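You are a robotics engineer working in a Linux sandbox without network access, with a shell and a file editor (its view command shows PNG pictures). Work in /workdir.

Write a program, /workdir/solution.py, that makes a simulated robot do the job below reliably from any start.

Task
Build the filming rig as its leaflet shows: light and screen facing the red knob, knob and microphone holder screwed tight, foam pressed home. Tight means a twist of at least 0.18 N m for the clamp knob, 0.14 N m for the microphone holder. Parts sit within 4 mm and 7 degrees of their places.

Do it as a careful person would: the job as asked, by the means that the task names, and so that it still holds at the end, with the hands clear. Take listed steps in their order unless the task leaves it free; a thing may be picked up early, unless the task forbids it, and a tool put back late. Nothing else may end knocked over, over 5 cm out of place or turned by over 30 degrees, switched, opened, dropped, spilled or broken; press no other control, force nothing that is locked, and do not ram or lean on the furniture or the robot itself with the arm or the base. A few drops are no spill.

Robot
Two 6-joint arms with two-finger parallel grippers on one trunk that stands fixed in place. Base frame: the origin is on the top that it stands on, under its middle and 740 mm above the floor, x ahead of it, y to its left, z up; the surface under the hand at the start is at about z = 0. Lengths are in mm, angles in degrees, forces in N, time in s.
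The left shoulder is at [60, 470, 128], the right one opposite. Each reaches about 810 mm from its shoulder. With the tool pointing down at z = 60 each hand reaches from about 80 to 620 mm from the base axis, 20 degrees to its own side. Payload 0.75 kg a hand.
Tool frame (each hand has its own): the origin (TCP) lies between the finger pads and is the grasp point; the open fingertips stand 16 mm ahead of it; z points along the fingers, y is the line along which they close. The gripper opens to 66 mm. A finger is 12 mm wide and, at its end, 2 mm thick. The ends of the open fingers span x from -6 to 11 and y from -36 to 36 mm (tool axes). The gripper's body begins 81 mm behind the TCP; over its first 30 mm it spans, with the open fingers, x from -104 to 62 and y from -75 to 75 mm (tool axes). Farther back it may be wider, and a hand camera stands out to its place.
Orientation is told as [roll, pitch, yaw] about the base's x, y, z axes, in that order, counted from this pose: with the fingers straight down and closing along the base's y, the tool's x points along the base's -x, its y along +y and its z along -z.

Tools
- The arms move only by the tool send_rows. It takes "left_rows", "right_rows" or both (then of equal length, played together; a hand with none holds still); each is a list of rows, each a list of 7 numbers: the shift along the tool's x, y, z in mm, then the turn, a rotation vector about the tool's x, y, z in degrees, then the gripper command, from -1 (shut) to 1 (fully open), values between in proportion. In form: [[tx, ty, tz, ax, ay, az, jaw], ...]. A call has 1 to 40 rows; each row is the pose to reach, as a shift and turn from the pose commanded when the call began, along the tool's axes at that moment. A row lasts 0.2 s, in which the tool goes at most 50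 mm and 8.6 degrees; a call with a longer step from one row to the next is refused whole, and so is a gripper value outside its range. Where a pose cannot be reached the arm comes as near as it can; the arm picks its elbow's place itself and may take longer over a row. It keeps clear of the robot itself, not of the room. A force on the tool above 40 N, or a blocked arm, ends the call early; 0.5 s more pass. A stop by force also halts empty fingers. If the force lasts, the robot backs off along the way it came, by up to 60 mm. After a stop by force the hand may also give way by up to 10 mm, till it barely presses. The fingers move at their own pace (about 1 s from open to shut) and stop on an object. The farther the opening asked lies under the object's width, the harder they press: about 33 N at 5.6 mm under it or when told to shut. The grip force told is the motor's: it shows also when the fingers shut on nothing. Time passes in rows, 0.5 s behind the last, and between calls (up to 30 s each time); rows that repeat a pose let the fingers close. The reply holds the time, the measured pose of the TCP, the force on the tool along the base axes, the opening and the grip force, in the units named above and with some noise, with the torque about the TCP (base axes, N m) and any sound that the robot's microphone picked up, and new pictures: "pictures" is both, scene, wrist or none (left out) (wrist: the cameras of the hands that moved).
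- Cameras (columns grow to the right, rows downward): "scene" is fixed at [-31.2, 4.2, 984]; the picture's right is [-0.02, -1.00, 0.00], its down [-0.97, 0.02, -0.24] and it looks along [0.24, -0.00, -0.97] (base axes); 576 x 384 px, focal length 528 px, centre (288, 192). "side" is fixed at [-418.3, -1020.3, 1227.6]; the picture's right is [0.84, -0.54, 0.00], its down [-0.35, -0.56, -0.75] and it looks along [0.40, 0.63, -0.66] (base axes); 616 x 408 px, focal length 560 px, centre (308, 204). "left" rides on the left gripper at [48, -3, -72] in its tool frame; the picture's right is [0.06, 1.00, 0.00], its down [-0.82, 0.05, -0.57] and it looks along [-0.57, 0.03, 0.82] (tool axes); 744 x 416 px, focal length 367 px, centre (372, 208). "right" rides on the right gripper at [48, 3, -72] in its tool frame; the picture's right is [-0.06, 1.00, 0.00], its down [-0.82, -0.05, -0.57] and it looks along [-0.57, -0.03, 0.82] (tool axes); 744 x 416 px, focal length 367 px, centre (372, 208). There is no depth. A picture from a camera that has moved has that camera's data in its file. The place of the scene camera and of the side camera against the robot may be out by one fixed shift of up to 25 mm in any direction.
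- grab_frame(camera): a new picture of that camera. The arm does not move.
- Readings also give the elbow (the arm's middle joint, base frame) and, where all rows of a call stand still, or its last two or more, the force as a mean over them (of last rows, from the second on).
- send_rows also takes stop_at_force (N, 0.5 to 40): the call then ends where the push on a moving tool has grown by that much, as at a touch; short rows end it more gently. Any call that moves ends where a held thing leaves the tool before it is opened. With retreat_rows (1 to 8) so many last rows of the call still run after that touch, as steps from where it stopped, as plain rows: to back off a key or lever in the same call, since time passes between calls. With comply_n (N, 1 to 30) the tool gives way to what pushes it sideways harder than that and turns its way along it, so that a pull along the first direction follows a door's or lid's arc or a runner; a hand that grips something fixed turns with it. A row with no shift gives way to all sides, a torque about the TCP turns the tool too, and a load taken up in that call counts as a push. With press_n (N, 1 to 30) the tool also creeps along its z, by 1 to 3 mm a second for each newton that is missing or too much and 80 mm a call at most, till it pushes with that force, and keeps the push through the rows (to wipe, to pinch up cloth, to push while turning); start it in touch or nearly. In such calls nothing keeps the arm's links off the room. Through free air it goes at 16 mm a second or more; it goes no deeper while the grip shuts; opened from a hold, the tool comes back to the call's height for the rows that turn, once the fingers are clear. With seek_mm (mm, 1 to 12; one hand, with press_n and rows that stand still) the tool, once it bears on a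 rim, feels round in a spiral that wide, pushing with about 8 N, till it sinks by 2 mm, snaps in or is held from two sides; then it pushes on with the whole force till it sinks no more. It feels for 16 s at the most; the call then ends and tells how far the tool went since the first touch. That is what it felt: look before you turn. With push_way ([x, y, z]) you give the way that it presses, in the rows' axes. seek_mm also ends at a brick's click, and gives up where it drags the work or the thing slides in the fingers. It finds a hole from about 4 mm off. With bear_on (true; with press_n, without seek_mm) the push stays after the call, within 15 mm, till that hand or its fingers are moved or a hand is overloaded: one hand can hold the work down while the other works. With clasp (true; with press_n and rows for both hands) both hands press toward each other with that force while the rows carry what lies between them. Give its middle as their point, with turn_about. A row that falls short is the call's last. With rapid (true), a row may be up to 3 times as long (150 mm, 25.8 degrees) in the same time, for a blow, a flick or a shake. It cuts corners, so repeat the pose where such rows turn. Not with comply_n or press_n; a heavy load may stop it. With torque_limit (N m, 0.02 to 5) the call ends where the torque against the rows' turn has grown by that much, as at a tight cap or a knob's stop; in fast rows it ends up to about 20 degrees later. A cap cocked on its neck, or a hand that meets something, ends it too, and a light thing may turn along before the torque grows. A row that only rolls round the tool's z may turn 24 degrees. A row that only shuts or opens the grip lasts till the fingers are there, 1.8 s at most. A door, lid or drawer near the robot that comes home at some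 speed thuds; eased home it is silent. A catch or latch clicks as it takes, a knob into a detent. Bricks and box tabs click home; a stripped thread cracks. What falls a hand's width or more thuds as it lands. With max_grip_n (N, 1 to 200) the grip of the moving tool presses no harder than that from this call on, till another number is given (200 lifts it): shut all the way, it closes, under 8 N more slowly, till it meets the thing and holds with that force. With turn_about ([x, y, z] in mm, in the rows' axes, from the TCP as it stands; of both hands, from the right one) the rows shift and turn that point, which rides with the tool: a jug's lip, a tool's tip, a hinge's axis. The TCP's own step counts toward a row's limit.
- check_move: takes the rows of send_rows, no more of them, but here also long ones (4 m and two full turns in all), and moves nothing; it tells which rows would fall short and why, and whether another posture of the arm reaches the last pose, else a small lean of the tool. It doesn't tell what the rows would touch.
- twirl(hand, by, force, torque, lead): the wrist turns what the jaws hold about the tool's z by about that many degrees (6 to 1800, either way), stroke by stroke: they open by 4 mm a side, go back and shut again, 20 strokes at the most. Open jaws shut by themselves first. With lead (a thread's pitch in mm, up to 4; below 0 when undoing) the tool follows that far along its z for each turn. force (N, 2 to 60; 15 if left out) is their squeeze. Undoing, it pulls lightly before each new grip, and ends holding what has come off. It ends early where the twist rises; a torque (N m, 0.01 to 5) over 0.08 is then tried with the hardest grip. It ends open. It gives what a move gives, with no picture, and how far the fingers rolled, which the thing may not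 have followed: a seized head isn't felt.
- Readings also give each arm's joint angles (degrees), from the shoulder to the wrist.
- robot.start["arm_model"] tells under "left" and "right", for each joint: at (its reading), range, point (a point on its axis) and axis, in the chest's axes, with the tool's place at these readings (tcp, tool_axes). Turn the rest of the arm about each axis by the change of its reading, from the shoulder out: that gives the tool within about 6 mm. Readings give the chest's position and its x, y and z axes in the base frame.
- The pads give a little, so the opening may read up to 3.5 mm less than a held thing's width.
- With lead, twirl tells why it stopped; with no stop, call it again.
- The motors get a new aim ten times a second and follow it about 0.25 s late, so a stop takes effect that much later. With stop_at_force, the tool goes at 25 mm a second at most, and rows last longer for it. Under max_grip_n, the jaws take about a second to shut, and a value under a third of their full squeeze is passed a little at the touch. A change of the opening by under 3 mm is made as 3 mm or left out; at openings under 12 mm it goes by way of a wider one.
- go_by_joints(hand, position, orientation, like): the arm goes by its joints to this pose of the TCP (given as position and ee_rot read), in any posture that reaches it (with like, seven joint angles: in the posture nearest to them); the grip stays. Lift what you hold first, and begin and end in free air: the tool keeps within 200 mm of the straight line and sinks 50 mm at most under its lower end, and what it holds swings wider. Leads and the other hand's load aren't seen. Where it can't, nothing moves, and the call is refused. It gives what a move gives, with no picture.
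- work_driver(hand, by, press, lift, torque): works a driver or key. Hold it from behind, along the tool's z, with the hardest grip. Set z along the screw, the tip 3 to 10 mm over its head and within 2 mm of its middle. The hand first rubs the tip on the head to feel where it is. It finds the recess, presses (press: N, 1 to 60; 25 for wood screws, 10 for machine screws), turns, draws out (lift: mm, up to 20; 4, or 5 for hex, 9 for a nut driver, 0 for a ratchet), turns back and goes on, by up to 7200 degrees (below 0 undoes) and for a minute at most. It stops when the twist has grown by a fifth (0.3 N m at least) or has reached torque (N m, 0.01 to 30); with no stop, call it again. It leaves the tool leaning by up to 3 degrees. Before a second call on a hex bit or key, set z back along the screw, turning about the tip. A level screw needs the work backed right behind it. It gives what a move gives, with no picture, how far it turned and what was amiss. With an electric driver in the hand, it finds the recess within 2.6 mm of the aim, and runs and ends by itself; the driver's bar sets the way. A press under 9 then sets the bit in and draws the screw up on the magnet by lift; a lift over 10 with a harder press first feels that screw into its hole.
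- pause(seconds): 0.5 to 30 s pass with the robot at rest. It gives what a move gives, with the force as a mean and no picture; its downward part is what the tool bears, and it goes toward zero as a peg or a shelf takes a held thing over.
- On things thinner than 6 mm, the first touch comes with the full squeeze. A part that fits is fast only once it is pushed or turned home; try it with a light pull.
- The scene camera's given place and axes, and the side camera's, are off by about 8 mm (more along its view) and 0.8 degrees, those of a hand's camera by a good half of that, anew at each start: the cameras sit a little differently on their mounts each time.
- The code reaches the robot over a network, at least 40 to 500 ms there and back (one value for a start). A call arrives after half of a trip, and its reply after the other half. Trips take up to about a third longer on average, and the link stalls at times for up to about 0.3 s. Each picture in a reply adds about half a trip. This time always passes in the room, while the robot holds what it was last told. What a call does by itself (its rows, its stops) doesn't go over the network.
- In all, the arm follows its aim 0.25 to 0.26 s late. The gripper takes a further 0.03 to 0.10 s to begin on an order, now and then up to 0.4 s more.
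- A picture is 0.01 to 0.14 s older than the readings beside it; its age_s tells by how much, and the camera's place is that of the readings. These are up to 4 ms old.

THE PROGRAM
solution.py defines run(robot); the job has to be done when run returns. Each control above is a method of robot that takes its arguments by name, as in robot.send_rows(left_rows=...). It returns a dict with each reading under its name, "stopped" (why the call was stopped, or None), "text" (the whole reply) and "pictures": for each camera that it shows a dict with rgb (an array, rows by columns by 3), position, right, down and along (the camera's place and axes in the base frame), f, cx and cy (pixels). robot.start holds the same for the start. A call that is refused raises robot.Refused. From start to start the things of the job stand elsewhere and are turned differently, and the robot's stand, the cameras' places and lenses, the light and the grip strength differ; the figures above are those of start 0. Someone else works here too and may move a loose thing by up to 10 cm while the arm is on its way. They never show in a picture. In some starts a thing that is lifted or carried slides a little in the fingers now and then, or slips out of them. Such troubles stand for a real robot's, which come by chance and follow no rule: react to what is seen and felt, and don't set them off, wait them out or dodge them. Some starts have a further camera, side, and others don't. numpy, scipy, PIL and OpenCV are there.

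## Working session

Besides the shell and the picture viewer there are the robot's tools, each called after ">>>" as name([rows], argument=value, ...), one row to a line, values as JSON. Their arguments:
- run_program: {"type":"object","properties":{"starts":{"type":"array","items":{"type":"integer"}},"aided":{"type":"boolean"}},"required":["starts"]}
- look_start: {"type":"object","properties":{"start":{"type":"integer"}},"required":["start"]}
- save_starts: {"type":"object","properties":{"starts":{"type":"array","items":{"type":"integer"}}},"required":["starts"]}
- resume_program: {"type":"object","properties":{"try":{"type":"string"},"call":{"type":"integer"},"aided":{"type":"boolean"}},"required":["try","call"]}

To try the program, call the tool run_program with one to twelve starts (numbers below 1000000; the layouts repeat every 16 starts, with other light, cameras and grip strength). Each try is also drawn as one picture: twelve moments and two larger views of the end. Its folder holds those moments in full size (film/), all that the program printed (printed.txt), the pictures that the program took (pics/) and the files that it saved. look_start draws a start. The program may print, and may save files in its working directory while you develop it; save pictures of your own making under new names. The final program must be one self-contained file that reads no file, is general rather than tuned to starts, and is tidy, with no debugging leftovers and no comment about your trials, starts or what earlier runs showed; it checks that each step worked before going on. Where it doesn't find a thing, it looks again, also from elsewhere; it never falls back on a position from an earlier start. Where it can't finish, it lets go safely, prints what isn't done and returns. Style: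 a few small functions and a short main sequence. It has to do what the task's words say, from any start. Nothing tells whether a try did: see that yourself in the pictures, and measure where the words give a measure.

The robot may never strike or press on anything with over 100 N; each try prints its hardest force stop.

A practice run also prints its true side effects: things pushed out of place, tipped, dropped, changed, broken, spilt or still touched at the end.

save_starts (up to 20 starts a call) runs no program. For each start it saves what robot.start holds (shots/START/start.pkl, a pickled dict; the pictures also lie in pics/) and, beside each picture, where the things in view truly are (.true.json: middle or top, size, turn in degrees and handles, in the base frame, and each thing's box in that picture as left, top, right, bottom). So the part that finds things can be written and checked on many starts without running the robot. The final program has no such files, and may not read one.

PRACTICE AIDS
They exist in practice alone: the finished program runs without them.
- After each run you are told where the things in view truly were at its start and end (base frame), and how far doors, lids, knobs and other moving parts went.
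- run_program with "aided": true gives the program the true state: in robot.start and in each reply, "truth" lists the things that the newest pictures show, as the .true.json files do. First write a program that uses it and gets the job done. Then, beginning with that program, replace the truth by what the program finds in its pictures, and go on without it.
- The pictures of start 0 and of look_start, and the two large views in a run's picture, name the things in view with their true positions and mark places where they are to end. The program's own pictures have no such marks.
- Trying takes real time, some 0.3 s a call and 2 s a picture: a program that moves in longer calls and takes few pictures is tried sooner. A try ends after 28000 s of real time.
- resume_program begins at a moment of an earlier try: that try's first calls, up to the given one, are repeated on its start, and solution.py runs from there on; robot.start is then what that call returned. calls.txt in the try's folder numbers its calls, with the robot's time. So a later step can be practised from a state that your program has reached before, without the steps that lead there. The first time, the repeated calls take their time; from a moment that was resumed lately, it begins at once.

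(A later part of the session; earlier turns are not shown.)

```bash
cd /workdir && ls runs/066_start521 && for d in runs/065_* runs/066_*; do echo "== $d"; cat $d/printed.txt | tail -8; done; sed -n 1,40p solution.py; tail -70 solution.py
```

```text
calls.txt
film
film.png
pics
printed.txt
solution.py
== runs/065_start511
The rig is built.
== runs/065_start512
The rig is built.
== runs/065_start513
The rig is built.
== runs/065_start514
The rig is built.
== runs/065_start515
The rig is built.
== runs/065_start516
The rig is built.
== runs/065_start517
The rig is built.
== runs/065_start518
The rig is built.
== runs/066_start519
The rig is built.
== runs/066_start520
The rig is built.
== runs/066_start521
Setback: the left hand stopped in row 7 (left hand): the held thing left the tool; the commanded pose is now the measured one.
Setback: the left hand stopped in row 8 (left hand): the held thing left the tool; the commanded pose is now the measured one.
The rig is built.
== runs/066_start522
The rig is built.
== runs/066_start523
Setback: the foam isn't where it was.
The rig is built.
== runs/066_start524
The rig is built.
== runs/066_start525
The rig is built.
== runs/066_start526
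The rig is built.
"""Builds the filming rig: cradle, knob, holder, post, ring light, phone, microphone, foam.

Lengths are in mm and angles in degrees; a pose is a 4 x 4 matrix. The edges of simple solid models are
fitted to the pictures, and one Kalman filter keeps the poses of the parts and the errors of arms and cameras.
"""
import collections
import contextlib
import dataclasses
import functools
import itertools

import cv2
import numpy as np
from scipy.spatial import ConvexHull
from scipy.spatial.distance import cdist
from scipy.spatial.transform import Rotation

X, Y, Z = np.eye(3)
norm = np.linalg.norm
random = np.random.default_rng(0)


# ---------------------------------------------------------------- poses

def first(row):
    return row[0]


def unit(v):
    return v / np.maximum(norm(v, axis=-1, keepdims=True), 1e-9)


def shift(x, y=None, z=None):
    T = np.eye(4)
    T[:3, 3] = x if y is None else (x, y, z)
    return T


def turn(vector):
    T = np.eye(4)


def recover(scene, setback, start_over):
    """Gets the hands free after a setback and looks for what is lost; to start over, it also puts their load down."""
    scene.jolt(4)
    lost = [setback.thing] if isinstance(setback, Lost) else []
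    for hand in scene.hands:
        for thing in scene.loads(hand) if hand.arm.gap < 1.5 or hand.arm.squeeze < 1 else ():
            thing.put(scene.table, shift(*thing.centre()[:2], 0), np.zeros(6))
            lost = [thing]
        if not scene.loads(hand) and hand.arm.opening < hand.arm.gap + 3:
            hand.arm.grip(min(hand.arm.gap + 16, WIDEST))
        if Room(scene, hand).clearance(hand.arm.q) < 15:
            draw_back(hand, 40 * (Z if scene.loads(hand) else -hand.pose()[:3, 2]))
        hand.arm.reset_aim()
    for thing in lost:
        if thing.parent not in scene.hands:
            find_again(scene, thing)
    for thing in scene.loads(*scene.hands) if start_over else ():
        put_aside(scene, thing)


def persist(scene, step, tries):
    """Takes a step again and again, through setbacks, till it tells of success or the tries are used up."""
    setbacks, failed = [], False
    for _ in range(tries):
        try:
            if failed:
                recover(scene, setbacks[-1], len(setbacks) % 3 == 0)
            failed = False
            if step():
                return True
        except (Setback, scene.robot.Refused) as setback:
            print(f"Setback: {setback}.")
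            setbacks, failed = setbacks + [setback], True
    return False


def build(scene, thing):
    return thing.fast or persist(scene, lambda: install(scene, thing), 16)


def still_fast(scene, name):
    """Looks whether the later work has left in its place a part that nothing but its weight holds."""
    thing = scene.things[name]
    with contextlib.suppress(Setback):
        shares = (scene.measure(thing, cameras, np.zeros(6)).get(thing, 0) for cameras in sights(scene, thing))
        thing.fast = any(share > 0.8 for share in shares) or on_rig(scene, thing)
    return thing.fast


def stand_clear(scene):
    """Puts down what the hands still hold and takes them out of the way."""
    for thing in scene.loads(*scene.hands):
        put_aside(scene, thing)
    for hand in scene.hands:
        park(scene, hand)
    return True


def run(robot):
    scene = Scene(robot)
    parts = [scene.things[name] for name in SEATS]
    persist(scene, lambda: take_stock(scene), 3)
    for _ in range(2):
        if not all(build(scene, part) for part in parts) or all(still_fast(scene, name) for name in ("ring", "phone")):
            break
    persist(scene, lambda: stand_clear(scene), 3)
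    undone = [part.name for part in parts if not part.fast]
    print(f"Not done: {', '.join(undone)}." if undone else "The rig is built.")
```

View /workdir/runs/066_start521/film.png

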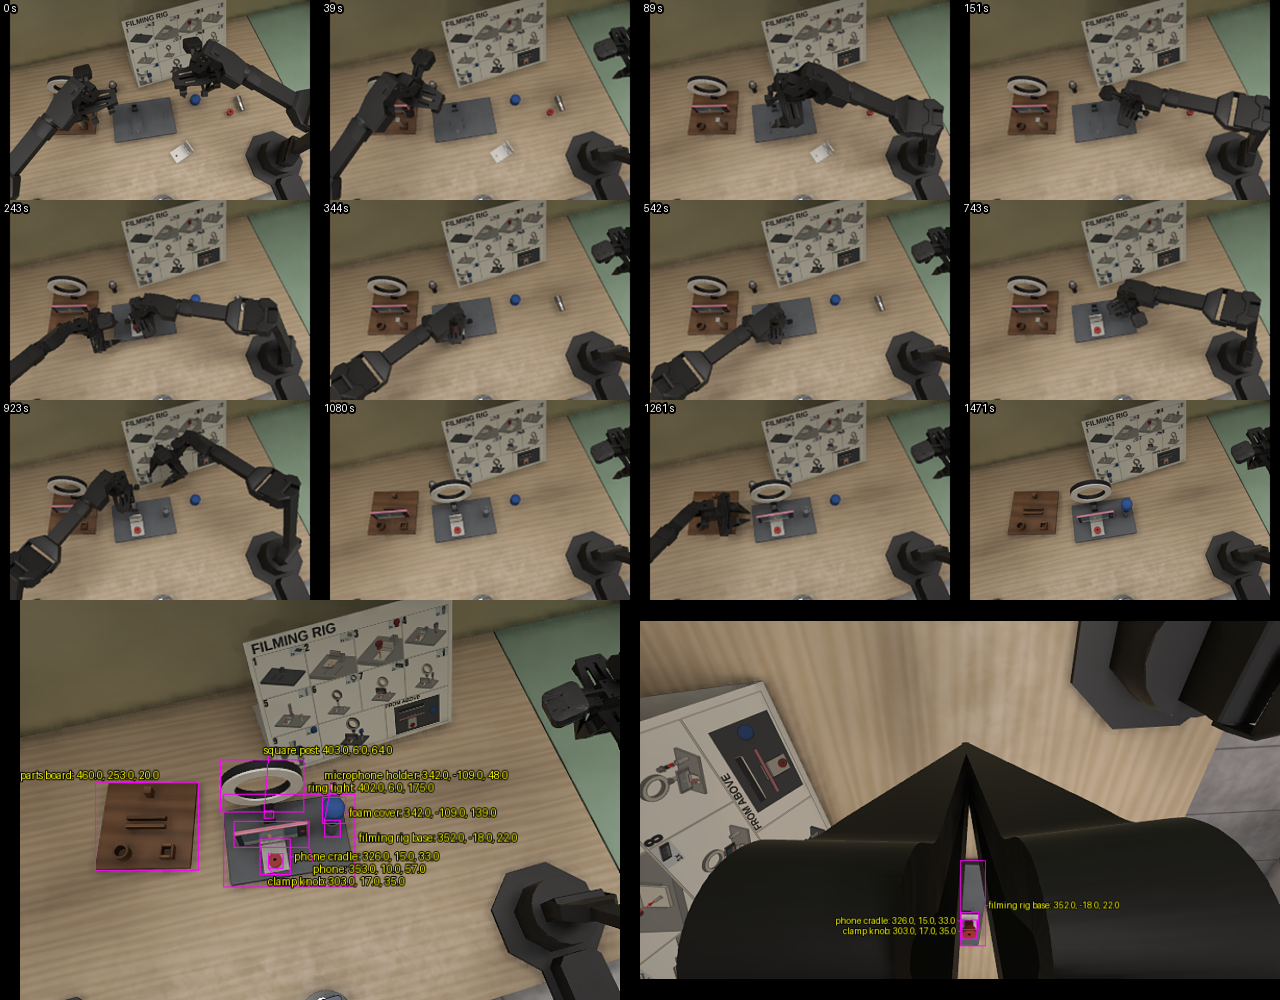

